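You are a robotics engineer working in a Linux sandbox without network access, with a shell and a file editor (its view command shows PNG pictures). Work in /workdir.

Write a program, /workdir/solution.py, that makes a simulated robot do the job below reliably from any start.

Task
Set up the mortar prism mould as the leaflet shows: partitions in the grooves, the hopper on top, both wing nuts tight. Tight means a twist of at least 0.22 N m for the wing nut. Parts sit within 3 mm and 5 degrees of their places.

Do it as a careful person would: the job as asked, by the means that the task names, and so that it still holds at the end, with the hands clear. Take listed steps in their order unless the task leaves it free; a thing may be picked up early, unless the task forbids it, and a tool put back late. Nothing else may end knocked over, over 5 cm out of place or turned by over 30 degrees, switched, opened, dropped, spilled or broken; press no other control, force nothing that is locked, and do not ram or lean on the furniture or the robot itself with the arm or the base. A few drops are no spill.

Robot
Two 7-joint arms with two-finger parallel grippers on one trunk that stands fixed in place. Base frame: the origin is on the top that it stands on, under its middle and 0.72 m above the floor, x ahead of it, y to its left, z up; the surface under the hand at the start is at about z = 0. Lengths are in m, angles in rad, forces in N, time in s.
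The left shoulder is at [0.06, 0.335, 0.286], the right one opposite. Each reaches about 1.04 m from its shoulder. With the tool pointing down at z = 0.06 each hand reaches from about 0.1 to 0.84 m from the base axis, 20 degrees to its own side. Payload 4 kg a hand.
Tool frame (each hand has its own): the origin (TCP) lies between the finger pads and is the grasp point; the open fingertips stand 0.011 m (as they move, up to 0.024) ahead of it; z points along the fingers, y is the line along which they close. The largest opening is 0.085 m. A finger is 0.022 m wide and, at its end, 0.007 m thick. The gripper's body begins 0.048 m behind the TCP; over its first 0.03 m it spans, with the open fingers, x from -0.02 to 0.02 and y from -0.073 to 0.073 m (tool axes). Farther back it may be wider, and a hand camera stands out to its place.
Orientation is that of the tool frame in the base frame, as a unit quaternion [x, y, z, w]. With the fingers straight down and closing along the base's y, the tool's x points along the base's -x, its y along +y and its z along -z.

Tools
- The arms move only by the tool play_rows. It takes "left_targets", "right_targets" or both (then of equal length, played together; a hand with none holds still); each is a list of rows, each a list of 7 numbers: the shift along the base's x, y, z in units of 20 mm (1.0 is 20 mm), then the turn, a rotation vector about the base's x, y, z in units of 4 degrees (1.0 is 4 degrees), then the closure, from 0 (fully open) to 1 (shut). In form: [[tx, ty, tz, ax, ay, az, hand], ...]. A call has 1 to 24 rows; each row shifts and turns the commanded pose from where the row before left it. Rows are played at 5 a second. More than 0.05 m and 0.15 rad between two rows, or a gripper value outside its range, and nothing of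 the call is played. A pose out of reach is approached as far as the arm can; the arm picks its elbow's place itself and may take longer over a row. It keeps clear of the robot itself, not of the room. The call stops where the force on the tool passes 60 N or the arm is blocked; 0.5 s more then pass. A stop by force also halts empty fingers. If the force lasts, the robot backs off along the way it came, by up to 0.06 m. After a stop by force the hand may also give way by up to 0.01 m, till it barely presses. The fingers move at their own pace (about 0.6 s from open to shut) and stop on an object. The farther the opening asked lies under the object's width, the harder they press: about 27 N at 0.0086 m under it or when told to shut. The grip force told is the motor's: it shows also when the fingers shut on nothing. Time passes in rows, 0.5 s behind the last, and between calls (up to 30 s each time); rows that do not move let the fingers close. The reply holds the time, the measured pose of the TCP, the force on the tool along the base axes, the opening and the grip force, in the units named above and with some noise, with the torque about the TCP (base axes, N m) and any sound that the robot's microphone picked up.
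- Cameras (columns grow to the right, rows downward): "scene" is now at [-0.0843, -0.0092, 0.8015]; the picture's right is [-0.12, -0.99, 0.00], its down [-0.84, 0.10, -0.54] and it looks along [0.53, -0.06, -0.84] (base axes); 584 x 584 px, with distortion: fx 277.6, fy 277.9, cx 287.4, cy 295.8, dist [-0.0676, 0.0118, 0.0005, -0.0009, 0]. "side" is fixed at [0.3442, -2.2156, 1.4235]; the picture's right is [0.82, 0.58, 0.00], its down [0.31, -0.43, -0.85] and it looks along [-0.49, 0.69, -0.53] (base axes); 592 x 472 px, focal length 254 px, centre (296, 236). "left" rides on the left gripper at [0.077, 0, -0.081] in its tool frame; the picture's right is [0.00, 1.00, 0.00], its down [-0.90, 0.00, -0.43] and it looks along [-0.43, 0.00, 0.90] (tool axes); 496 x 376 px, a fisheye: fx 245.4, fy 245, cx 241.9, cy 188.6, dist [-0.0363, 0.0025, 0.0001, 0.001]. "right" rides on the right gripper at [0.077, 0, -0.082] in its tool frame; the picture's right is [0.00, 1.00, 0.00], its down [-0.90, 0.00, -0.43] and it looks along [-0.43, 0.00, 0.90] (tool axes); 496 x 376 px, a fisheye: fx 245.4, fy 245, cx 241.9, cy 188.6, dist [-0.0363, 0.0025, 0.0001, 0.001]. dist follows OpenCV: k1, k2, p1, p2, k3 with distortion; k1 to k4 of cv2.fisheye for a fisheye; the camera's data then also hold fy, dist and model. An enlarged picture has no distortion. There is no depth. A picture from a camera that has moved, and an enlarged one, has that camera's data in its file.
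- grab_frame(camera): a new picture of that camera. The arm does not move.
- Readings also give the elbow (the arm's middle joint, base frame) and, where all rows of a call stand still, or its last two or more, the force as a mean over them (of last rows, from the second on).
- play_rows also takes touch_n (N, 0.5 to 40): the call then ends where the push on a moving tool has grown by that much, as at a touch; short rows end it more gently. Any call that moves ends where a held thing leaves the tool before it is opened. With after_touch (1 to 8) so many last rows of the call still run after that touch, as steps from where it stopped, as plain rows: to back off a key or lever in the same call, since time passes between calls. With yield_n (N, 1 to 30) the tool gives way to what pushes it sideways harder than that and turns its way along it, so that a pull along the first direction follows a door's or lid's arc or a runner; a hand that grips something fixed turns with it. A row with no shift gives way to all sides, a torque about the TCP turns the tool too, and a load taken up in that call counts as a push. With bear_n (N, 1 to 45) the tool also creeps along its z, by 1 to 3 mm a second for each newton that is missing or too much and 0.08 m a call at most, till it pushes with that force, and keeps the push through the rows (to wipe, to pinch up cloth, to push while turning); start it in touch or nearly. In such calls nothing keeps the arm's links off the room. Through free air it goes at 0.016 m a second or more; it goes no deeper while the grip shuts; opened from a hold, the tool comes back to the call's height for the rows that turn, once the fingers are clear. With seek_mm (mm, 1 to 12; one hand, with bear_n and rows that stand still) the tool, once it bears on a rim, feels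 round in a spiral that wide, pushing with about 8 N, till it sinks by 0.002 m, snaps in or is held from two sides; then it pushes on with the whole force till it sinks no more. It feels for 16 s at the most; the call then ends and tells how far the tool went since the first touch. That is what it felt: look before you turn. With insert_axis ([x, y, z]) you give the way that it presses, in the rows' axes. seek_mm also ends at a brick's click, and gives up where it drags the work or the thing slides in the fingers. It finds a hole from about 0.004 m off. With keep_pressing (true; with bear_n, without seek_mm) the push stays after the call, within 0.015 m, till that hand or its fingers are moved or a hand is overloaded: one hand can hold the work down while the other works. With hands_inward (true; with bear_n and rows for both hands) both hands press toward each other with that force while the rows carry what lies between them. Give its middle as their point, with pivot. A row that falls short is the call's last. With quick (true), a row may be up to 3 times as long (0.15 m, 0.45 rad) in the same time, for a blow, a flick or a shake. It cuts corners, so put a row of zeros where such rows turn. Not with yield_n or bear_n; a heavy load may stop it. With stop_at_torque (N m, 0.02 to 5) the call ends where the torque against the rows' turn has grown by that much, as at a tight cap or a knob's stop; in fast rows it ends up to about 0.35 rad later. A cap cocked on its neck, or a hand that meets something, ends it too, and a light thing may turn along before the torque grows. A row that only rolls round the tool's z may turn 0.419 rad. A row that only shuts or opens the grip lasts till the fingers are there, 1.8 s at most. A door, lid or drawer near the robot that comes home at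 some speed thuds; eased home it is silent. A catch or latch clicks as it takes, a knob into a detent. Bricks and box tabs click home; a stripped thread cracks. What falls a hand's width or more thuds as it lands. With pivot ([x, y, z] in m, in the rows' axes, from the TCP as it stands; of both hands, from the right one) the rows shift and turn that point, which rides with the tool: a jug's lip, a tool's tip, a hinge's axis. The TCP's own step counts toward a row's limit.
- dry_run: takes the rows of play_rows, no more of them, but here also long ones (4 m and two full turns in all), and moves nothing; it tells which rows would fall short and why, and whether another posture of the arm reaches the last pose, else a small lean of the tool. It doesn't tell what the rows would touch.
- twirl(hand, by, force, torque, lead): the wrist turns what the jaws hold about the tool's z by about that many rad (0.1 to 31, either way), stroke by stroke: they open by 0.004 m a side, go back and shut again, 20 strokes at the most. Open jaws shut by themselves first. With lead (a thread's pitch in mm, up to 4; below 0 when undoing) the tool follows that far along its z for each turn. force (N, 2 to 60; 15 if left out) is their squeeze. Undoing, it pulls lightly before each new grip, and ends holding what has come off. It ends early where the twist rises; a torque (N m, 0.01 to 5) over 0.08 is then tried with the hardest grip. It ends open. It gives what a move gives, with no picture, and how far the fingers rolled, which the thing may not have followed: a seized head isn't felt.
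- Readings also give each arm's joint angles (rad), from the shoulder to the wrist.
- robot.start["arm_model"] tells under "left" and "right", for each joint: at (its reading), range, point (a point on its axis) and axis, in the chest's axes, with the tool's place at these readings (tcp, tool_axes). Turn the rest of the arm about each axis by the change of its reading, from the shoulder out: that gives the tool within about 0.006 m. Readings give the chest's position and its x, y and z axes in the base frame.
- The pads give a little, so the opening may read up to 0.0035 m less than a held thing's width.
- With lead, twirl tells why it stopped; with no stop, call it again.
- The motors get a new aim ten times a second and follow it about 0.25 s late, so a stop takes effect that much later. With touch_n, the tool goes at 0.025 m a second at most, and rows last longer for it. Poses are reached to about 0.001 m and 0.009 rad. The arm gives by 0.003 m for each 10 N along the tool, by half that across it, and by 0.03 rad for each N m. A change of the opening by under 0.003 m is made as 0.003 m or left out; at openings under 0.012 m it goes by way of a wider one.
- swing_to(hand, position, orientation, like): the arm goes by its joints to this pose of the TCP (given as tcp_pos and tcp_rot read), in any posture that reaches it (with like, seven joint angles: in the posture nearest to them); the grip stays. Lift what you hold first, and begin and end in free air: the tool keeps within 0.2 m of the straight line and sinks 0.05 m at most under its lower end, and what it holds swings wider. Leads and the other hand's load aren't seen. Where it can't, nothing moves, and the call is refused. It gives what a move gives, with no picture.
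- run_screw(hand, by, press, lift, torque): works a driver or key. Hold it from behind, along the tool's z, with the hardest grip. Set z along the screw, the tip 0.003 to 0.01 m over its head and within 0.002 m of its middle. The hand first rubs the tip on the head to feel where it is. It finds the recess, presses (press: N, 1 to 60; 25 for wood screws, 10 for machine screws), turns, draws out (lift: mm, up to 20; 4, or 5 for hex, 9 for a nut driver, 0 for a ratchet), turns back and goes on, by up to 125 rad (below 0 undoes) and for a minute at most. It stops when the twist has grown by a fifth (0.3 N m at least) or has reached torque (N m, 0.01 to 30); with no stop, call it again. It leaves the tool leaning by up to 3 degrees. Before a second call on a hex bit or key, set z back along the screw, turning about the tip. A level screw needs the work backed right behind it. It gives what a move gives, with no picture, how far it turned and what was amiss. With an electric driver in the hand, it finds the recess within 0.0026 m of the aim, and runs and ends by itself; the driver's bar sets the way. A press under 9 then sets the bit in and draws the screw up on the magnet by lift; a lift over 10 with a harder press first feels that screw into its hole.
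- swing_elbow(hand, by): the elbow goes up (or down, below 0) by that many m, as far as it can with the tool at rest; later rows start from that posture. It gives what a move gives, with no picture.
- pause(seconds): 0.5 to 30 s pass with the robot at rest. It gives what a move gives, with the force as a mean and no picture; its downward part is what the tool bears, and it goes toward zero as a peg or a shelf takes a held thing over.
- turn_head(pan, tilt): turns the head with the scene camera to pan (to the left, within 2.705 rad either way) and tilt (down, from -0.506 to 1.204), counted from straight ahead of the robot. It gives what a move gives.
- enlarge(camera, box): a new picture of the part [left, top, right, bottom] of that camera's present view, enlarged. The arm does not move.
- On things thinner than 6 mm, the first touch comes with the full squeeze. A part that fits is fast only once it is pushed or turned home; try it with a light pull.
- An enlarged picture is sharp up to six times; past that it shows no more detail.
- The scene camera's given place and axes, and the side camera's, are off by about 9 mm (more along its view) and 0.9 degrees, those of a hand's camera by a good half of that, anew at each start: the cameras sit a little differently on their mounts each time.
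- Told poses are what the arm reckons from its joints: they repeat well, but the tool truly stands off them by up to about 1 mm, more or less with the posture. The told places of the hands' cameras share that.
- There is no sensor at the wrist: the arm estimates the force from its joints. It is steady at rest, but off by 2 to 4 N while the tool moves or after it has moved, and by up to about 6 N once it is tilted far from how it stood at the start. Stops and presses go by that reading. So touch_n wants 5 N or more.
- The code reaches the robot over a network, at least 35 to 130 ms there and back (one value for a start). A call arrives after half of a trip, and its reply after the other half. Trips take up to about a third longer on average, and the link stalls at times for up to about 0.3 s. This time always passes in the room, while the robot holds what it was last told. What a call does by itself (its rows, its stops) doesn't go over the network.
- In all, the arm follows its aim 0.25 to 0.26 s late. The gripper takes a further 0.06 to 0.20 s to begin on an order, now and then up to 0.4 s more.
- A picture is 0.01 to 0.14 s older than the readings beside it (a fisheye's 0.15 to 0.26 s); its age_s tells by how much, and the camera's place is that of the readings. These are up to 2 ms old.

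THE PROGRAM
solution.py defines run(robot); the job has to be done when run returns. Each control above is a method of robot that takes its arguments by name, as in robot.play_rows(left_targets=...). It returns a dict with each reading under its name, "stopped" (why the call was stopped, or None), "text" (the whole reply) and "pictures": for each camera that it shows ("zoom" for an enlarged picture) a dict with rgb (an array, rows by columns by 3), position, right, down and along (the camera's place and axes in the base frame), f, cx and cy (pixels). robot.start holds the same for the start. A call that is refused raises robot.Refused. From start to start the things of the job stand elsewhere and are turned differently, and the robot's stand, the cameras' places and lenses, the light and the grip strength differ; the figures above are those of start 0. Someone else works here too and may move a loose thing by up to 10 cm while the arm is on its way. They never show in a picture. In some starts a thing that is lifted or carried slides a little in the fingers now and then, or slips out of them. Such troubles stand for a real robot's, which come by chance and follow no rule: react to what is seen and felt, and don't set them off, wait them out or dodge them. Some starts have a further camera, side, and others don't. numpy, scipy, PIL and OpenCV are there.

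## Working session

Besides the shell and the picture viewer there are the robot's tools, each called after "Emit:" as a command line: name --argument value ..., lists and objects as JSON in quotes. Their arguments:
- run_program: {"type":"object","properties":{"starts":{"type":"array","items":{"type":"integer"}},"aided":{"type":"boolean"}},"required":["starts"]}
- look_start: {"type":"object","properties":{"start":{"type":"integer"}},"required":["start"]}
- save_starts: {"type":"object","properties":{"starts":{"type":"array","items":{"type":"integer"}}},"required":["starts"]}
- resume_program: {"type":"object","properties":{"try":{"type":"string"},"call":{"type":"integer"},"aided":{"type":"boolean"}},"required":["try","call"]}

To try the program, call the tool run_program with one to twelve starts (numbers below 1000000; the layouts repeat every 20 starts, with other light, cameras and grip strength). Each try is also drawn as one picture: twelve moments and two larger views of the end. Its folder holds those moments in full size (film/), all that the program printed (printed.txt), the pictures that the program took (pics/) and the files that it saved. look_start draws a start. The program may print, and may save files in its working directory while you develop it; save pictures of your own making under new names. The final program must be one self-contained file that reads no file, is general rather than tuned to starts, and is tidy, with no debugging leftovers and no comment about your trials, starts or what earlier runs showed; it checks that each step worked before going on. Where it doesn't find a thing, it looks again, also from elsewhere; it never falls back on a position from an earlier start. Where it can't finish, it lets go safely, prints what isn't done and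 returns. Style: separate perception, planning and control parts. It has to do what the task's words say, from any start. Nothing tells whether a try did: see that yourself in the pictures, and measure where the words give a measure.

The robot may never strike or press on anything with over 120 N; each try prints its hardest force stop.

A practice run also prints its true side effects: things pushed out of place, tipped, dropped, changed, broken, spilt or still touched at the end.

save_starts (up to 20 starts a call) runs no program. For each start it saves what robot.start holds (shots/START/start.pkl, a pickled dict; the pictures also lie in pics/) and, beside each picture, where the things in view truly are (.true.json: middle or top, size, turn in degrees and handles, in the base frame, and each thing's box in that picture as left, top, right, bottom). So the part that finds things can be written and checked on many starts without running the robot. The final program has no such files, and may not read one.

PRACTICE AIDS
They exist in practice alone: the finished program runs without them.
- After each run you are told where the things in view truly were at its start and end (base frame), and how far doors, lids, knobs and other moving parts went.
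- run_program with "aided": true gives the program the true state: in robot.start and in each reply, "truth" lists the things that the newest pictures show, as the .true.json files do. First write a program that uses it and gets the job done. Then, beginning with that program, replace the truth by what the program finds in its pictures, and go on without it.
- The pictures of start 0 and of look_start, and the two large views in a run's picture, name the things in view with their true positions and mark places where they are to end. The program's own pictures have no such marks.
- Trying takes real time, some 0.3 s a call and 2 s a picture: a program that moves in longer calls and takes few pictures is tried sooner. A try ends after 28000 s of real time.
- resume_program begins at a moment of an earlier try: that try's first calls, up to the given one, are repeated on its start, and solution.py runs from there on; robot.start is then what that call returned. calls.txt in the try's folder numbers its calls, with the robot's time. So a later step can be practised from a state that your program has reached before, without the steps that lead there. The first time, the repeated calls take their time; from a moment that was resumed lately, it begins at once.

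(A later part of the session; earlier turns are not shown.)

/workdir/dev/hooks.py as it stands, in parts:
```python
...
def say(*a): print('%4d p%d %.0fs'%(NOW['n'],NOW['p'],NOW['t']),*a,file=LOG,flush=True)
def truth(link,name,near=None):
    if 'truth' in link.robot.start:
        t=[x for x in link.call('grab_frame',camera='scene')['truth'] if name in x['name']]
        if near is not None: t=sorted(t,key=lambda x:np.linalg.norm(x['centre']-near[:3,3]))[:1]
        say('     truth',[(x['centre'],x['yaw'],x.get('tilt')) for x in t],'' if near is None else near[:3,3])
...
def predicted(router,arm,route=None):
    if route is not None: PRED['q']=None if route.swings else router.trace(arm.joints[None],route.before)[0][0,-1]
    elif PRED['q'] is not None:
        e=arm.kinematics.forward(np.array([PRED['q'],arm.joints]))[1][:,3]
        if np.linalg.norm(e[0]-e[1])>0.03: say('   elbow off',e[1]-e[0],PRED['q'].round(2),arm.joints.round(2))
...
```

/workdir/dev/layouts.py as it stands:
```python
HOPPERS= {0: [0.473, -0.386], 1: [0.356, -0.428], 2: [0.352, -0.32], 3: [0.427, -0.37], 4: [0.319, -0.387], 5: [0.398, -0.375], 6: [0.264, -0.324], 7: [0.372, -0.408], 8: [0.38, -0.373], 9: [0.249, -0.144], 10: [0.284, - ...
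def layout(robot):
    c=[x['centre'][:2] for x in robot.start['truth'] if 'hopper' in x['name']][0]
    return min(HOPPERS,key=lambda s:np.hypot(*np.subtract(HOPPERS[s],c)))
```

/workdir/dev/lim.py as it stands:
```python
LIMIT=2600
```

```bash
cd /workdir/dev; sed -n 2860,3330p ../solution.py
```

```text
        self.go(plan.arm, [backed(plan.pick.tool)], [plan.pick.tool])
        self.grasp(plan)

    def lift_out(self, arm, stance, thing):
        way = backed if thing.kind in SMALL_PARTS else lifted
        if arm.move(way(stance.tool, 0.02), 0.005, touch_n=17) or arm.move(way(stance.tool)):
            arm.move(stance.tool, 0.004, touch_n=TOUCH)
            self.release(arm, stance)
            self.scene.replace(None, thing)
            raise Jammed(f"the {thing.kind.name} does not come free")

    @staticmethod
    def draw_up(arm):
        """Raise the end of a jammed plate till it is free, by a long, steady pull, no harder than the pads can hold."""
        start, idle, most = arm.pose, arm.force, PAD_FRICTION * arm.reading("grasp_force")
        for _ in range(100):
            load = arm.force - idle
            if most + load[2] > 0:
                arm.move(moved(arm.pose, (*GIVE * load[:2], np.clip((most + load[2]) / 3, 1.2, 4) * MM)))
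            resists = idle[2] - arm.force[2] > 0.6 * most
            if resists:
                arm.order("pause", seconds=20)
            if distance(start, arm.pose) > (0.065 if resists else 0.04):
                return

    def slide_to(self, arm, plate, grip):
        """Lead the open jaws along a plate to a grip; they may drag it a little. Returns the plate as it stands then."""
        for _ in range(3):
            poses = straight(arm.pose, plate.pose @ grip.tool, step=0.005)
            if self.router(arm).follows(arm.joints, poses) is None:
                break
            arm.play(poses, touch_n=TOUCH)
            arm.rest(2)
            seen = recognise([arm.look(plate.points, margin=40)], plate, self.scene.obstacles(), self.scene.wanted()) or plate
            along, aside, _ = (inverse(plate.frame) @ seen.frame)[:3, 3]
            if abs(along) > 0.055 or abs(aside) > 0.01:
                break
            plate = askew(plate.kind, plate.pose @ shift(along))
            if abs((inverse(plate.pose) @ arm.pose @ inverse(grip.tool))[0, 3]) < 6 * MM:
                break
        return plate

    def work_loose(self, plan):
        """Free a plate, which the arm holds by an end, from what jams it. The jaws stay round it, lest it topple."""
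        arm, grip = plan.arm, plan.grip
        self.draw_up(arm)
        arm.move(lifted(plan.pick.tool, -0.02), 0.004, touch_n=SHOVE)
        middle = Grip(shift(-grip.contact[0, 3]) @ grip.contact, grip.bite, grip.width)
        plate = askew(plan.thing.kind, flat_pose(*arm.part[:2, 3], RACK_HEIGHT + 0.016, yaw_of(arm.part)))
        arm.held = None
        arm.set_opening(grip.width + 3 * MM)
        arm.move(lifted(arm.pose, min((plate.pose @ middle.tool - arm.pose)[2, 3], 0)), 0.005, touch_n=TOUCH)
        arm.set_opening(grip.width + 8 * MM)
        plate = self.slide_to(arm, plate, middle)
        stance = Stance(arm.pose, plan.pick.opening, backed)
        self.close_on(arm, plate, middle, stance)
        self.lift_out(arm, stance, plate)
        self.refit(arm, jolted=True)

    def refit(self, arm, points=(), jolted=False):
        """Look at the held part, and at further points, and note how the part sits in the jaws.

        A partition shows little but its top edge, so its end under the camera is looked at closely too.
        """
        arm.rest(2)
        kind = arm.held.kind
        views = [arm.look(np.vstack([apply(arm.part, kind.shape.points), *points]))]
        if kind is PARTITION:
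            ends = apply(arm.part, lattice([-0.076, 0.076], [0], [-PLATE_HEIGHT / 2, PLATE_HEIGHT / 2]))
            views.append(arm.look(ends[[np.linalg.norm(ends - views[0].eye, axis=1).argmin()]]))
        fit = fit_held(views, kind, arm.part, arm.pose, self.scene.obstacles(), jolted)
        if fit.support > 0.4:
            arm.held.in_tool = inverse(arm.pose) @ fit.pose
        return [view.hiding(kind.shape.solids.at(arm.part)) for view in views]

    def release(self, arm, stance):
        arm.held = None
        arm.set_opening(stance.opening)
        arm.move(stance.way(arm.pose, 0.012), 0.004)
        arm.move(stance.way(arm.pose, APPROACH - 0.012))

    def carry(self, arm, part, then):
        """Bring the held part to that pose."""
        if arm.held.kind in SMALL_PARTS and self.scene.steps[0][0].thing:
            for place in self.scene.way_round(arm.part[:3, 3], part[:3, 3]):
                with contextlib.suppress(Blocked):
                    self.go(arm, [arm.tool_for(pose(place + height * Z, part[:3, :3])) for height in (0.1, 0.14)])
        self.go(arm, [arm.tool_for(part)], then)

    def lay_down(self, plan):
        arm, goal = plan.arm, plan.place.tool @ inverse(plan.grip.tool)
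        self.carry(arm, lifted(goal, HOVER_HIGH), [arm.tool_for(goal)])
        self.refit(arm)
        if not arm.move(arm.tool_for(lifted(goal, 0.006)), 0.008, touch_n=TOUCH):
            arm.move(arm.tool_for(lifted(goal, -0.001)), 0.002, touch_n=6)
        self.release(arm, plan.place)
        self.scene.replace(None, plan.result)

    def let_go(self, arm):
        """Put away what the hand holds; where that cannot be done, lower it onto what is below and open."""
        if not arm.held:
            return
        plans = Planner(self.scene, [arm]).putting_away(arm, askew(arm.held.kind, arm.part), arm.held.grip)
        for plan in itertools.islice(plans, 0, 12, 3):
            try:
                return self.lay_down(plan)
            except Setback:
                if not arm.held:
                    raise
        stance = Stance(arm.pose, arm.opening + 0.012, lifted)
        arm.held = None
        arm.move(lifted(arm.pose, 0.02 - arm.pose[2, 3]), 0.005, touch_n=TOUCH)
        self.release(arm, stance)
        raise Lost("a part had to be let go")

    def hand_over(self, giver):
        """Pass a plate that is held by its edges to the other hand, which takes it by its faces."""
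        taker, planner = giver.other, Planner(self.scene, self.arms)
        offers = list(itertools.islice(planner.offers(giver), 2))
        self.go(giver, offers)
        for look in (True, False):
            plan = planner.taking_over(giver, giver.pose, giver.links())
            if not plan:
                raise Setback("the other hand cannot take the plate over")
            taker.set_opening(plan.pick.opening)
            self.go(taker, [backed(plan.pick.tool)])
            if look:
                taker.rest(1)
                view = taker.look(apply(giver.part, giver.held.kind.shape.points))
                fit = fit_offered(view, giver.held.kind, giver.part, gripper_solids(giver.opening).at(giver.pose))
                if fit.support < 0.4:
                    raise Setback("the plate does not show in the hand that offers it")
                giver.held.in_tool = inverse(giver.pose) @ fit.pose
        self.grasp(plan)
        self.release(giver, Stance(giver.pose, PLATE_HEIGHT + 0.012, backed))
        self.park(giver)

    @staticmethod
    def lead_into_grooves(arm, entry):
        """Dip a partition's far end and nose it into its groove, let the near end down, wagging it, and stir both ends."""
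        far = -np.sign(arm.pose[:3, 0] @ entry[:3, 0])
        corner = shift(far * PARTITION_SIZE[0] / 2, 0, -PLATE_HEIGHT / 2)

        def tool(ahead, aside, depth, dip, wag):
            there = shift(far * ahead * MM, aside * MM, -depth * MM) @ turn(Z, wag * DEG) @ turn(Y, far * dip * DEG)
            return arm.tool_for(entry @ corner @ there @ inverse(corner))

        phases, fading = np.arange(1, 25) * np.pi / 4, np.linspace(1, 0.2, 24)
        waves, level = np.sin(phases), [tool(0, 0, 8, 0, 0)] * 2
        arm.play([tool(-6, 0, depth, dip, 0) for depth, dip in ((-3, 0), (-3, 0), (1, 1.6), (6, 3.3), (6, 3.3))]
                 + [tool(ahead, aside, 6, 3.3, 0) for ahead, aside in zip(np.linspace(-2, 1, 24), 3 * fading * waves)])
        arm.play([tool(1, 0, 6, dip, 0.9 * wave) for dip, wave in zip(np.linspace(2.2, 0, 20), waves)] + level)
        far_end, near_end = 4 * fading * waves, 4 * fading * np.cos(phases)
        arm.play([tool(0, a, 8, 0, far * (a - b) / (PARTITION_SIZE[0] / MM * DEG)) for a, b in zip(far_end, near_end)] + level)

    def lower_into(self, arm, slot, goal, offset):
        """Aim by pictures of both the part and the mould, and lower the part. Returns the goal as they show it."""
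        kind, views = slot.kind, []
        target = [apply(lifted(goal, by), kind.shape.points) for by in (0, -0.05 * (kind is NUT))]
        for height in (HOVER_HIGH, HOVER_LOW):
            arm.move(arm.tool_for(lifted(goal, slot.depth + height)))
            views = self.refit(arm, target) + views * (kind in SMALL_PARTS)
        frame = fit_mould(views, self.scene, arm.base_frame, kind)
        seen = frame @ inverse(arm.base_frame) @ goal
        goal = seen @ shift(*offset)
        if kind is PARTITION:
            self.lead_into_grooves(arm, lifted(goal, slot.depth))
        else:
            arm.move(arm.tool_for(lifted(goal, slot.depth + 0.003)))

        def press_down():
            """Lower the part for as long as it sinks; the rubbing of a groove can feel like a touch."""
            for _ in range(5):
                before = arm.part[2, 3]
                arm.move(lifted(arm.pose, goal[2, 3] - before - 0.004), 0.004, touch_n=7)
                if arm.part[2, 3] < goal[2, 3] + SEATED or before - arm.part[2, 3] < 1.5 * MM:
                    break
            return arm.part[2, 3] - goal[2, 3]

        if SEATED < press_down() < slot.depth + 0.004 and kind is not PARTITION:
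            arm.rest(2, bear_n=PUSH, seek_mm=3, insert_axis=[0, 0, -1])
            press_down()
        return seen

    def start_thread(self, arm, seat):
        """Give the held nut its first half turn. Returns whether it has taken the thread; if not, it is turned back."""
        axis, start = pose(arm.part[:3, 3]), arm.pose

        def turning(first, last):
            return [axis @ turn(Z, -angle) @ inverse(axis) @ start for angle in np.linspace(first, last, 25)[1:]]

        arm.play(turning(0, STROKE), stop_at_torque=0.3)
        arm.move(lifted(arm.pose, seat[2, 3] - arm.part[2, 3]), 0.002, touch_n=7)
        if arm.part[2, 3] < seat[2, 3] + THREADED:
            return True
        arm.play(turning(turned_since(start, arm.pose), 0))
        return False

    def push_home(self, arm, seat):
        """Push the held partition down, if both its ends are in their grooves. Returns whether they are."""
        highest = arm.part[2, 3] - seat[2, 3]
        if DEEP_IN_GROOVES < highest < PLATE_HEIGHT - 0.01:
            self.refit(arm, jolted=True)
            highest = arm.part[2, 3] + abs(arm.part[2, 0]) * PARTITION_SIZE[0] / 2 - seat[2, 3]
        if highest > PLATE_HEIGHT - 0.01:
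            return False
        if highest > DEEP_IN_GROOVES:  # it wedges unless it is level
            arm.move(arm.tool_for(arm.part @ turn(Y, np.arctan(arm.part[2, 0] / arm.part[2, 2]))), touch_n=SHOVE)
        arm.move(lifted(arm.pose, seat[2, 3] - arm.part[2, 3] - 0.004), 0.004, touch_n=SHOVE)
        return True

    def insert(self, arm, slot, goal):
        """Set the held part into its slot. A partition that misses its grooves swings, and has to be grasped anew."""
        kind, goal = slot.kind, arm.base_frame @ inverse(self.scene.base.frame) @ goal
        tool = arm.tool_for(goal)
        self.carry(arm, lifted(goal, slot.depth + HOVER_HIGH), [tool, *stroke(tool) * (kind is NUT)])
        for offset in AIM_OFFSETS[:1 if kind is PARTITION else None]:
            seat = self.lower_into(arm, slot, goal, offset)
            if (self.push_home(arm, seat) if kind is PARTITION
                    else arm.part[2, 3] < seat[2, 3] + SEATED and (kind is not NUT or self.start_thread(arm, seat))):
                return
            arm.move(lifted(arm.pose, seat[2, 3] + slot.depth + HOVER_HIGH - arm.part[2, 3]), 0.01)
            self.refit(arm, jolted=True)
        raise Setback(f"the {kind.name} does not go in")

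    def confirm(self, arm, slot, part):
        """Look at a part that was let go in its slot, and note it there if it sits right. Returns its pose as seen."""
        scene = self.scene
        arm.rest(1)
        views = [arm.look(apply(part, slot.kind.shape.points), margin=25)]
        seat = arm.base_frame @ inverse(scene.base.frame) @ scene.seat(slot)
        guesses = [flat_pose(*seat[:2, 3], part[2, 3] if slot.kind is NUT else seat[2, 3], yaw_of(part)), part]
        if slot.kind is NUT:
            guesses += [guesses[0] @ turn(Z, yaw * DEG) for yaw in range(-90, 90, 15)]
        seen = self.check_slot(arm, views, slot, guesses)
        if not slot.thing:
            raise (Lost if seen is None else Setback)(f"the {slot.kind.name} does not sit right")
        return seen

    @staticmethod
    def pull_tight(arm, start):
        """Turn the nut in the jaws by half a turn at the most, trying the twist wherever it rises. Is it tight?"""
        idle = arm.twist
        for _ in range(12):
            stopped = arm.roll(STROKE - turned_since(start, arm.pose), 0.13, stop_at_torque=0.3)
            for _ in range(8 if stopped else 0):
                arm.roll(0.025)
                if min(arm.twist, arm.twist - idle) > TIGHT:
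                    return True
            if turned_since(start, arm.pose) > STROKE - 0.1:
                break
        return False

    def turn_down(self, arm, tool, free, most):
        """Turn a nut by half turns, the `free` ones briskly; the jaws stay at one height, and the nut sinks between them.

        Returns the angle turned, and whether the nut is tight.
        """
        total, tight = 0.0, False
        for count in range(most):
            if count:
                arm.set_opening(CLEAR_OF_WINGS)
                arm.free_elbow()
                arm.roll(-turned_since(tool, arm.pose), 0.32)
                arm.free_elbow()
                if distance(tool, arm.pose) > 0.8 * MM or angle_between(tool, arm.pose) > 0.03:
                    arm.move(tool)
            arm.set_opening(0)
            if count < free:
                arm.roll(STROKE, stop_at_torque=TIGHT)
            else:
                tight = self.pull_tight(arm, tool)
            turned = turned_since(tool, arm.pose)
            total += turned
            if tight or turned < STROKE - 0.1:
                break
        return total, tight

    def screw_down(self, plan, partner):
        """Run a nut down its stud and tighten it.

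        A nut that bears alone would lever the hopper up, so it stops short of its sleeve till its partner is down too.
        """
        arm, slot, tool = plan.arm, plan.slot, plan.pick.tool
        self.park(arm.other)
        arm.set_opening(CLEAR_OF_WINGS)
        self.go(arm, [backed(tool)], [tool, *stroke(tool)])
        nut = self.confirm(arm, slot, arm.base_frame @ inverse(self.scene.base.frame) @ slot.thing.pose)
        tool = min((flat_pose(*nut[:2, 3], SLEEVE_TOP, yaw_of(nut) + yaw) @ plan.grip.tool for yaw in (0, np.pi)),
                   key=lambda T: angle_between(T, tool))
        stance = Stance(tool, CLEAR_OF_WINGS, lifted)
        if arm.move(backed(tool, 0.03)) or arm.move(tool, 0.005, touch_n=TOUCH):
            self.release(arm, stance)
            raise Lost("the jaws do not get round the wing nut")
        free = int((slot.gap - 0.6 * MM) / (PITCH * STROKE / (2 * np.pi)))
        turned, tight = self.turn_down(arm, tool, free, MOST_STROKES if partner.gap < SNUG else free)
        partner.tight &= turned < JAW_PLAY + 0.35
        nut = arm.pose @ inverse(plan.grip.tool)
        self.release(arm, stance)
        self.confirm(arm, slot, nut)
        slot.tight = tight and slot.gap < SNUG
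        if tight and not slot.tight:
            raise Setback("a wing nut binds above its sleeve")

    def shove(self, plan):
        """Push a thing along the bench, for as long as it slides easily. It has to be found anew after that."""
        arm, start = plan.arm, plan.pick.tool
        arm.set_opening(0)
        self.go(arm, [backed(start)], [start, plan.place.tool])
        if arm.move(start, 0.005, touch_n=TOUCH):
            arm.move(backed(arm.pose, 2 * MM))
        if arm.pose[2, 3] - start[2, 3] < np.ptp(plan.thing.points[:, 2]) - 4 * MM:
            arm.move(lifted(plan.place.tool, arm.pose[2, 3] - start[2, 3]), 0.005, touch_n=SHOVE)
            arm.move(moved(arm.pose, -0.004 * unit(plan.place.tool[:3, 3] - start[:3, 3])))
        self.release(arm, plan.place)
        raise Lost(f"the {plan.thing.kind.name} had to be pushed out of a tight place")

    def perform(self, plan):
        arm = plan.arm
        if not plan.grip:
            return self.shove(plan)
        self.take_hold(plan)
        self.lift_out(arm, plan.pick, plan.thing)
        if not plan.place:
            return self.hand_over(arm)
        if not plan.slot:
            return self.lay_down(plan)
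        self.insert(arm, plan.slot, plan.place.tool @ inverse(plan.grip.tool))
        part = arm.part
        self.release(arm, plan.place)
        self.confirm(arm, plan.slot, part)


# ======================================================================
# The job
# ======================================================================

MOST_MOVES, MOST_IDLE_MOVES, MOST_SETBACKS_IN_A_ROW = 120, 7, 10


class Job:
    """Follows the leaflet step by step, and takes up a step again where it went wrong."""

    def __init__(self, robot):
        self.fitter = Fitter(robot)
        self.scene, self.arms = self.fitter.scene, self.fitter.arms
        self.surveyed = False

    @contextlib.contextmanager
    def attempting(self, plan):
        """Note a plan that goes wrong, so that another is preferred next time."""
        try:
            yield
        except Setback:
            self.scene.failures.append(plan)
            self.scene.mishaps += [plan.thing.place, plan.arm.pose[:3, 3]]
            raise

    def closer_looks(self, things):
        """Each of the things as a closer look shows it, if a hand can get there."""
        for thing in things:
            with contextlib.suppress(Blocked):
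                yield self.fitter.look_closer(thing)

    def move(self, things, choose):
        plan = choose(things, self.arms)
        if not plan:
            self.scene.mishaps += [thing.place for thing in (self.scene.base, *things)]
            plan = next(filter(None, (choose([thing], self.arms) for thing in self.closer_looks(things))), None)
        if not plan:
            raise Lost("no part for this step can be found and taken")
        with self.attempting(plan):
            plan = self.fitter.line_up(plan, lambda thing, arms: choose([thing], arms))
            try:
                if plan:
                    self.fitter.perform(plan)
            except Jammed:
                if not self.loosen(plan.thing):
                    raise

    def loosen(self, thing):
        """Take a plate that is jammed or hemmed in by an end, and work it loose. Returns whether an end could be taken."""
        for plan in Planner(self.scene, self.arms).loosenings(thing):
            with contextlib.suppress(Jammed):
                self.fitter.park(plan.arm.other)
                self.fitter.take_hold(plan)
            if plan.arm.held:
                self.fitter.work_loose(plan)
                return True
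        return False

    def onward(self, things, arms):
        """The next move toward a slot. Parts that have fallen or lie on others go first, unless they have thwarted several plans."""
        planner = Planner(self.scene, arms)
        fallen = [thing for thing in things if (fallen_plate(thing) or thing.ground > 0)
                  and sum(distance(plan.thing.frame, thing.frame) < 0.04 for plan in self.scene.failures) < 4]
        return (planner.next_move(fallen, self.arms)
                or planner.next_move([thing for thing in things if thing not in fallen], self.arms))

    def aside(self, things, arms):
        return Planner(self.scene, arms).next_move(things, self.arms, early=True)

    def clear_the_way(self):
        """Small parts that the finished mould would wall in are first laid where they can be taken."""
        due = self.scene.open_slots()[0].kind
        for thing in [thing for thing in self.scene.things if thing.kind in SMALL_PARTS and thing.kind is not due]:
            if not Planner(self.scene.when_due(thing.kind), self.arms).graspable(thing, 2.5) and self.aside([thing], self.arms):
                self.move([thing], self.aside)

    def tighten(self):
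        """Work on the higher of the nuts that are not tight."""
        slot = max(self.scene.open_slots(), key=lambda slot: slot.gap)
        plan = Planner(self.scene, self.arms).tightening(slot)
        if not plan:
            raise Lost("no way is found to turn a wing nut")
        with self.attempting(plan):
            self.fitter.screw_down(plan, next(other for other in self.scene.steps[-1] if other is not slot))

    def advance(self):
        """Make one move toward the leaflet's next step."""
        if not self.scene.base:
            return self.fitter.first_look()
        for arm in self.arms:
            if arm.held:
                self.scene.mishaps.append(arm.pose[:3, 3])
                return self.fitter.let_go(arm)
        if not self.surveyed:
            self.fitter.survey()
            self.surveyed = True
            return self.clear_the_way()
        if all(slot.thing for slot in self.scene.slots):
            return self.tighten()
        kind = self.scene.open_slots()[0].kind
        return self.move([thing for thing in self.scene.things if thing.kind is kind], self.onward)

    def work(self):
        """Advance till the job is done or setbacks pile up. Where moves lead nowhere, the bench is surveyed anew."""
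        setbacks = idle_moves = 0
        for _ in range(MOST_MOVES):
            progress = self.scene.progress()
            try:
                self.advance()
            except Setback as setback:
                print(f"Setback: {setback}.")
                self.surveyed &= not isinstance(setback, Lost)
                setbacks += 1
            idle_moves += 1
            if self.scene.progress() > progress:
                setbacks = idle_moves = 0
            if idle_moves == MOST_IDLE_MOVES or not self.surveyed:
                self.surveyed, idle_moves = False, 0
            if not self.scene.open_slots() or setbacks >= MOST_SETBACKS_IN_A_ROW:
                return

    def withdraw(self):
        for step, arm in itertools.product((self.fitter.let_go, self.fitter.park), self.arms) if self.scene.base else ():
            with contextlib.suppress(Setback):
                step(arm)

    def report(self):
        missing = [f"{slot.kind.name} not {'tight' if slot.thing else 'in place'}" for slot in self.scene.slots if not slot.done]
        print(f"Not done: {', '.join(missing)}." if missing else "The mould is set up and both wing nuts are tight.")


def run(robot):
    job = Job(robot)
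    job.work()
    job.withdraw()
    job.report()
```

```bash
cd /workdir/dev; python3 - <<'E'
import ast,re,collections
src=open('../solution.py').read()
tree=ast.parse(src)
words=collections.Counter(re.findall(r'[A-Za-z_][A-Za-z_0-9]*',re.sub(r'""".*?"""|#.*','',src,flags=re.S&0)))
defs=[]
for n in ast.walk(tree):
    if isinstance(n,(ast.FunctionDef,ast.ClassDef)): defs.append(n.name)
for n in tree.body:
    if isinstance(n,ast.Assign):
        for t in n.targets:
            defs+= [x.id for x in ast.walk(t) if isinstance(x,ast.Name)]
loads=collections.Counter()
for n in ast.walk(tree):
    if isinstance(n,ast.Name) and isinstance(n.ctx,ast.Load): loads[n.id]+=1
    if isinstance(n,ast.Attribute) and isinstance(n.ctx,ast.Load): loads[n.attr]+=1
print('unused defs',[d for d in defs if not loads[d] and not d.startswith('__')])
attrs={n.attr for n in ast.walk(tree) if isinstance(n,ast.Attribute) and isinstance(n.ctx,ast.Store)}
print('unused attrs',[a for a in attrs if not loads[a]])
for f in ast.walk(tree):
    if isinstance(f,ast.FunctionDef):
        st={n.id for n in ast.walk(f) if isinstance(n,ast.Name) and isinstance(n.ctx,ast.Store)}|{a.arg for a in f.args.args}
        ld={n.id for n in ast.walk(f) if isinstance(n,ast.Name) and isinstance(n.ctx,ast.Load)}
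        u=[s for s in st-ld if s not in('_','self')]
        if u: print(f.name,u)
L=src.split('\n')
print(collections.Counter(min(len(l)//5*5,150) for l in L if len(l)>120))
E
grep -nE '^\s*(say|truth|predicted)\(' src/*.py | wc -l
```

```text
unused defs ['blend', 'run', 'NUT_HEIGHT']
unused attrs ['black']
find_by_colour ['count']
trial ['rest']
patches ['count']
Counter({120: 38, 125: 29, 130: 11, 135: 5})
28
```

```bash
cd /workdir/dev; cp -r src src_068; cat ed.py; grep -n "NUT_HEIGHT\|blend" src/*.py hooks.py layouts.py inject.py lim.py | cut -c1-160; python3 - <<'E'
import glob
for f in sorted(glob.glob('src/*.py')):
    for i,l in enumerate(open(f).read().split('\n')):
        if len(l)>120 and not l.strip().startswith(('say(','truth(','predicted(')): print(f[4:5],i+1,l.strip()[:200])
E
```

```text
def sub(f,a,b):
    f='/workdir/dev/'+(f if '.' in f else __import__('glob').glob('/workdir/dev/src/'+f+'_*')[0][13:])
    s=open(f).read(); assert s.count(a)==1,(f,a,s.count(a)); open(f,'w').write(s.replace(a,b))
def cut(f,a,b,new):
    f='/workdir/dev/'+(f if '.' in f else __import__('glob').glob('/workdir/dev/src/'+f+'_*')[0][13:])
    s=open(f).read(); i=s.index(a); j=s.index(b,i) if b else len(s); open(f,'w').write(s[:i]+new+s[j:])
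src/a_geom.py:82:def blend(A, B, share):
src/d_parts.py:16:HUB_HEIGHT, HUB_RADIUS, NUT_HEIGHT, NUT_SPAN = 0.013, 0.009, 0.025, 0.042
f 15 """A picture's pixels sorted by material. Colours are judged against the bench top's in the camera's first picture."""
g 160 """The walls by their sides. They stand where the bare top ends along a straight line, with something pale beyond."""
g 163 frame, start, end = self.boundary(self.bare, self.seen & ~self.bare, np.arange(side - 15, side + 15, 0.25) * DEG)
h 112 """The hoppers, sleeves or nuts that at least two views agree on; on the bench or base plate, or at a given height."""
h 152 found = apart(found + [thing for ground in LEDGES for thing in find_coloured(views, kind, base, others, ground)
h 159 """A plate as close views show it. It may be of the other kind, if that is wanted, lean, or have been pushed along."""
h 161 fits = [rival.fitted(views, 0.01, others).fitted(views, 0.003, others) for rival in rivals if wanted[rival.kind]]
h 162 return max(fits, key=lambda fit: fit.score + 0.03 * (fit.kind is thing.kind) - 0.08 * (fit.rest.name == "askew"))
h 171 found = best_of([found] + [askew(kind, found.pose @ S @ turn(X, lean * DEG)) for kind, S in turns for lean in (0, -15, 15)])
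h 176 pushed = best_of(Thing(thing.kind, thing.rest, thing.frame @ shift(along * MM), 0, thing.ground) for along in range(-60, 61, 12))
h 189 near = [poses for poses in find_by_colour(views[-1], kind, thing.ground) if distance(poses[0].frame, frame) < 0.03]
h 215 starts = [lifted(pads, -sunk * MM) @ turn(Y, angle * DEG) for angle in (-5, 5, -10, 10, -15, 15) for sunk in (-4, 0, 5)]
h 217 best = max(fits, key=lambda fit: fit.support * min(fit.count / (0.7 * fits[0].count + 1), 1) - 4 * distance(fit.pose, pads))
h 232 """The frame of the base plate, by what shows of that which guides a kind of part: the grooves, or the pins and studs."""
h 251 views, move = [view.hiding(PARTITION.shape.solids.at(partition)) for view in views], frame @ inverse(scene.base.frame)
h 252 ends, offsets = apply(partition, lattice([-PARTITION_SIZE[0] / 2, PARTITION_SIZE[0] / 2], [0], [PLATE_HEIGHT / 2])), []
h 255 fit = fit_shape(views, END_PLATE.shape, move @ plate.pose, [MM, MM, 0.3 * MM, 0.01, 0.002, 0.005], 0.002, others)
h 268 fit = max((fit_shape(views, kind.shape, guess, sigma, 0.003, others) for guess in guesses), key=lambda fit: fit.support)
i 41 weights = np.repeat(np.dstack([bright ^ np.roll(bright, -1, axis=1), 3 * bright, bright]), (6, 2, 4), axis=2) * shows
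i 56 """The pose near `start` that matches best, and its match. `spread` is for the shifts in the base's axes and the turns in its own."""
i 88 fits = [askew(kind, part @ S).fitted(views, 0.005, others) for score, part in peaks[:4] if score > peaks[0][0] - 0.15
i 111 found += [fit_askew(near, kind, starts, [0.012, 0.012, 0.012, 0.15, 0.12, 0.1], others) for kind in THICKNESS]
i 125 """The plates that stand or lie level. Too few are made up from those known to be unmoved, then from those that lie askew."""
i 128 missed = [Thing(plate.kind, plate.rest, plate.frame, SURE, plate.ground) for plate in unmoved if overlap(plate, taken) < 0.2]
i 144 return plate.rest.name == "flat" and (plate.place[2] > plate.ground + plate.rest.height + 3 * MM or tilt_of(plate.frame) > 0.08)
i 151 starts = [moved(thing.frame, (eye - thing.place) * height / eye[2]) for thing, eye in sightings for height in (0.01, 0.05, 0.09)]
i 153 return fit_askew(nearest_views(views, starts[0][:3, 3], 6), HOPPER, starts, [0.02, 0.02, 0.02, 0.25, 0.2, 0.15], others)
i 158 """Whether something bears a small part at the height of its underside: one of the solids, or low clutter on the bench."""
i 167 """Whether something can bear the thing: the bench, low clutter, one of the other solids or, if it is sure, a plate that it hides."""
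q 143 order = np.argsort(self.awkwardness(q) - 20 * gap - 2 * np.minimum(self.kinematics.margin(trail).min(axis=1), 0.6))
q 173 and self.can_swing(q, other, lambda tools: self.hand_gap(tools).min() > 2 * TRAVEL_CLEARANCE)), None)
q 177 """The postures by which a wrist that is bent backward straightens, rolls by half a turn, and bends the usual way."""
q 184 """Postures with the upper arm upright, among which the shoulder turns from one side to the other while the tool rests."""
q 259 """A short move that takes the hand clear of what it stands close to, or the joints off their limits; or None."""
q 261 return np.minimum(self.hand_gap(poses) / self.hand_room, 1.5).mean() + min(4 * self.kinematics.margin(joints[None])[0], 2.5)
q 272 """A route to one of the goals: an early one, by a short way; with no swing or, under a load, with those that sway least."""
q 273 for swings, self.sway in [(0, 0)] + [(1, GENTLE_SWAY), (2, GENTLE_SWAY)] * self.laden + [(1, np.inf), (2, np.inf)]:
r 100 ways = [np.array([start, *via, end]) * (1, 1, 0) for count in range(3) for via in itertools.permutations(corners, count)]
r 201 (0.016, -0.016, 0, 0.03, -0.03), np.array([0, -12, 12]) * DEG, np.array([0, -3, 3, -6, 6, -15, 15, -28, 28]) * DEG,
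r 225 length, radius, middle = (HUB_HEIGHT, HUB_RADIUS, HUB_HEIGHT / 2) if kind is NUT else (SLEEVE_HEIGHT, SLEEVE_RADIUS, 0)
r 231 grips += [Grip(contact @ side, bite, length, abs(pitch) / 20 + (kind is SLEEVE), rolls) for side in (np.eye(4), HALF_TURN)]
r 234 grips += [Grip(contact @ side, 0.010, 2 * radius, abs(lean - 12) / 30, rolls) for side in (np.eye(4), HALF_TURN)]
r 251 sites = [(shift(0, 0, z), 2 * SLEEVE_RADIUS, 0) for z in (0, 0.008)] + [(shift(0.007) @ ON_SIDE, SLEEVE_HEIGHT, 0)]
r 254 sites += [(shift(0, 0, 0.019) @ turn(Z, np.pi / 2), NUT_SPAN, 0.5), (shift(0.0172, 0, 0.0175), WING_THICKNESS, 0.5),
r 256 grips = [Pinch(site @ turn(Y, angle * DEG) @ side @ shift(aside), bite, width, cost + 100 * (abs(aside) + 0.01 - bite))
r 259 return [grip for grip in grips if body_gap(kind.shape.solids, gripper_spheres(grip.width + 3 * MM), [grip.tool])[0] > -0.2 * MM]
s 118 """The cost of reaching far, of turning the wrist far or near to its limit, and of doing again what went wrong."""
s 192 seats = np.array([scene.seat(slot)[:3, 3] for slot in scene.vacant(thing.kind)[:1] if thing.kind is not PARTITION]
s 196 reach = {arm: np.linalg.norm((spots - arm.kinematics.shoulder)[:, :2], axis=1) for arm in (self.arms[0], self.arms[0].other)}
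s 244 plan = next(Planner(self.scene.supposing(thing, None), [taking.arm]).putting_away(taking.arm, held, taking.grip), None)
s 262 plans = [Transfer(arm, thing, None, start, end, 10 * length + lean / 30 + self.strain(arm, tool, end.tool))
s 296 return cheapest(p for p in plans if self.able(p.arm, None, [backed(p.pick.tool), p.pick.tool, *stroke(p.pick.tool)]))
s 304 plans = [Transfer(arm, thing, grip, pick, None, grip.cost + pick.cost / 2 + self.strain(arm, pick.tool, pick.tool))
s 307 and self.able(p.arm, thing, [backed(p.pick.tool), p.pick.tool, lifted(p.pick.tool)])])
s 314 plans = [self.taking(thing, [grip for grip in end_grips(thing.kind) if grip.contact[0, 3] * side > 0]) for side in (-1, 1)]
s 315 return sorted(filter(None, plans), key=lambda plan: plan.cost - 600 * self.scene.bareness(plan.pick.tool[:3, 3]))
s 327 if (T[2, 2] < -0.4 and sphere_gap(carried(hand, [T, backed(T, 0.03)]), hand.radii, jaws.centres, jaws.radii).min()
s 331 return Transfer(taker, standing(kind, T @ inverse(grip.tool)), grip, Stance(T, opening, backed), None, grip.cost)
s 335 """Tool poses at which the giver can hold out its plate, aslant, so that the other arm can take it by its faces."""
s 349 """The cheapest move for one of the things: into a slot unless it is `early`, to a resting place, or to the other hand.
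s 351 Each way of moving comes with the least that it can cost, and with a surcharge for the moves that must follow it.
t 139 """Turn the tool clockwise about the vertical. The place that it is aimed at stays, even if it is pushed aside."""
t 144 """Raise the elbow if it has wandered to the trunk, as it does when the tool rolls far. Returns whether it rose."""
v 94 """Find the walls and the base plate, roughly, in the pictures of the start; failing that, with the head turned."""
v 127 """Note the part that sits right in a slot, or the partition that is wedged there. Returns its pose if there is one."""
v 145 lifted(seat, -share * NUT_TRAVEL) @ turn(Z, yaw * DEG) for share in (0, 0.5, 1) for yaw in range(0, 180, 20)]
w 26 """From one place a plate's height and lean hardly show, so the hand swings aside about it, if it has room, and back."""
w 42 found = recognise([*views, arm.look(thing.points, margin=25)], thing, self.scene.obstacles(thing), self.scene.wanted())
w 56 for height, aside in ((0.14, 0), (0.19, 0), (0.16, 0.07), (0.19, 0.12)) for yaw in np.arange(8) * np.pi / 4]
w 58 goals.sort(key=lambda T: solids.hide(thing.points, (T @ arm.lens_in_tool)[:3, 3]).mean() + distance(T, thing.frame))
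w 72 if not plan or distance(backed(plan.pick.tool), arm.pose) < 0.015 > angle_between(plan.pick.tool, arm.pose) / 20:
w 84 stopped = arm.move(backed(stance.tool, 0.008), 0.008, touch_n=TOUCH) or arm.move(stance.tool, 0.004, touch_n=TOUCH)
w 104 """Shut the jaws on a thing; on a plate's edges in two steps, lest a finger that misses let the other push it far."""
w 144 """Lead the open jaws along a plate to a grip; they may drag it a little. Returns the plate as it stands then."""
w 151 seen = recognise([arm.look(plate.points, margin=40)], plate, self.scene.obstacles(), self.scene.wanted()) or plate
w 263 """Dip a partition's far end and nose it into its groove, let the near end down, wagging it, and stir both ends."""
w 278 arm.play([tool(0, a, 8, 0, far * (a - b) / (PARTITION_SIZE[0] / MM * DEG)) for a, b in zip(far_end, near_end)] + level)
w 385 """Turn a nut by half turns, the `free` ones briskly; the jaws stay at one height, and the nut sinks between them.
y 51 """Take a plate that is jammed or hemmed in by an end, and work it loose. Returns whether an end could be taken."""
y 62 """The next move toward a slot. Parts that have fallen or lie on others go first, unless they have thwarted several plans."""
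y 76 if not Planner(self.scene.when_due(thing.kind), self.arms).graspable(thing, 2.5) and self.aside([thing], self.arms):
y 126 for step, arm in itertools.product((self.fitter.let_go, self.fitter.park), self.arms) if self.scene.base else ():
y 131 missing = [f"{slot.kind.name} not {'tight' if slot.thing else 'in place'}" for slot in self.scene.slots if not slot.done]
```

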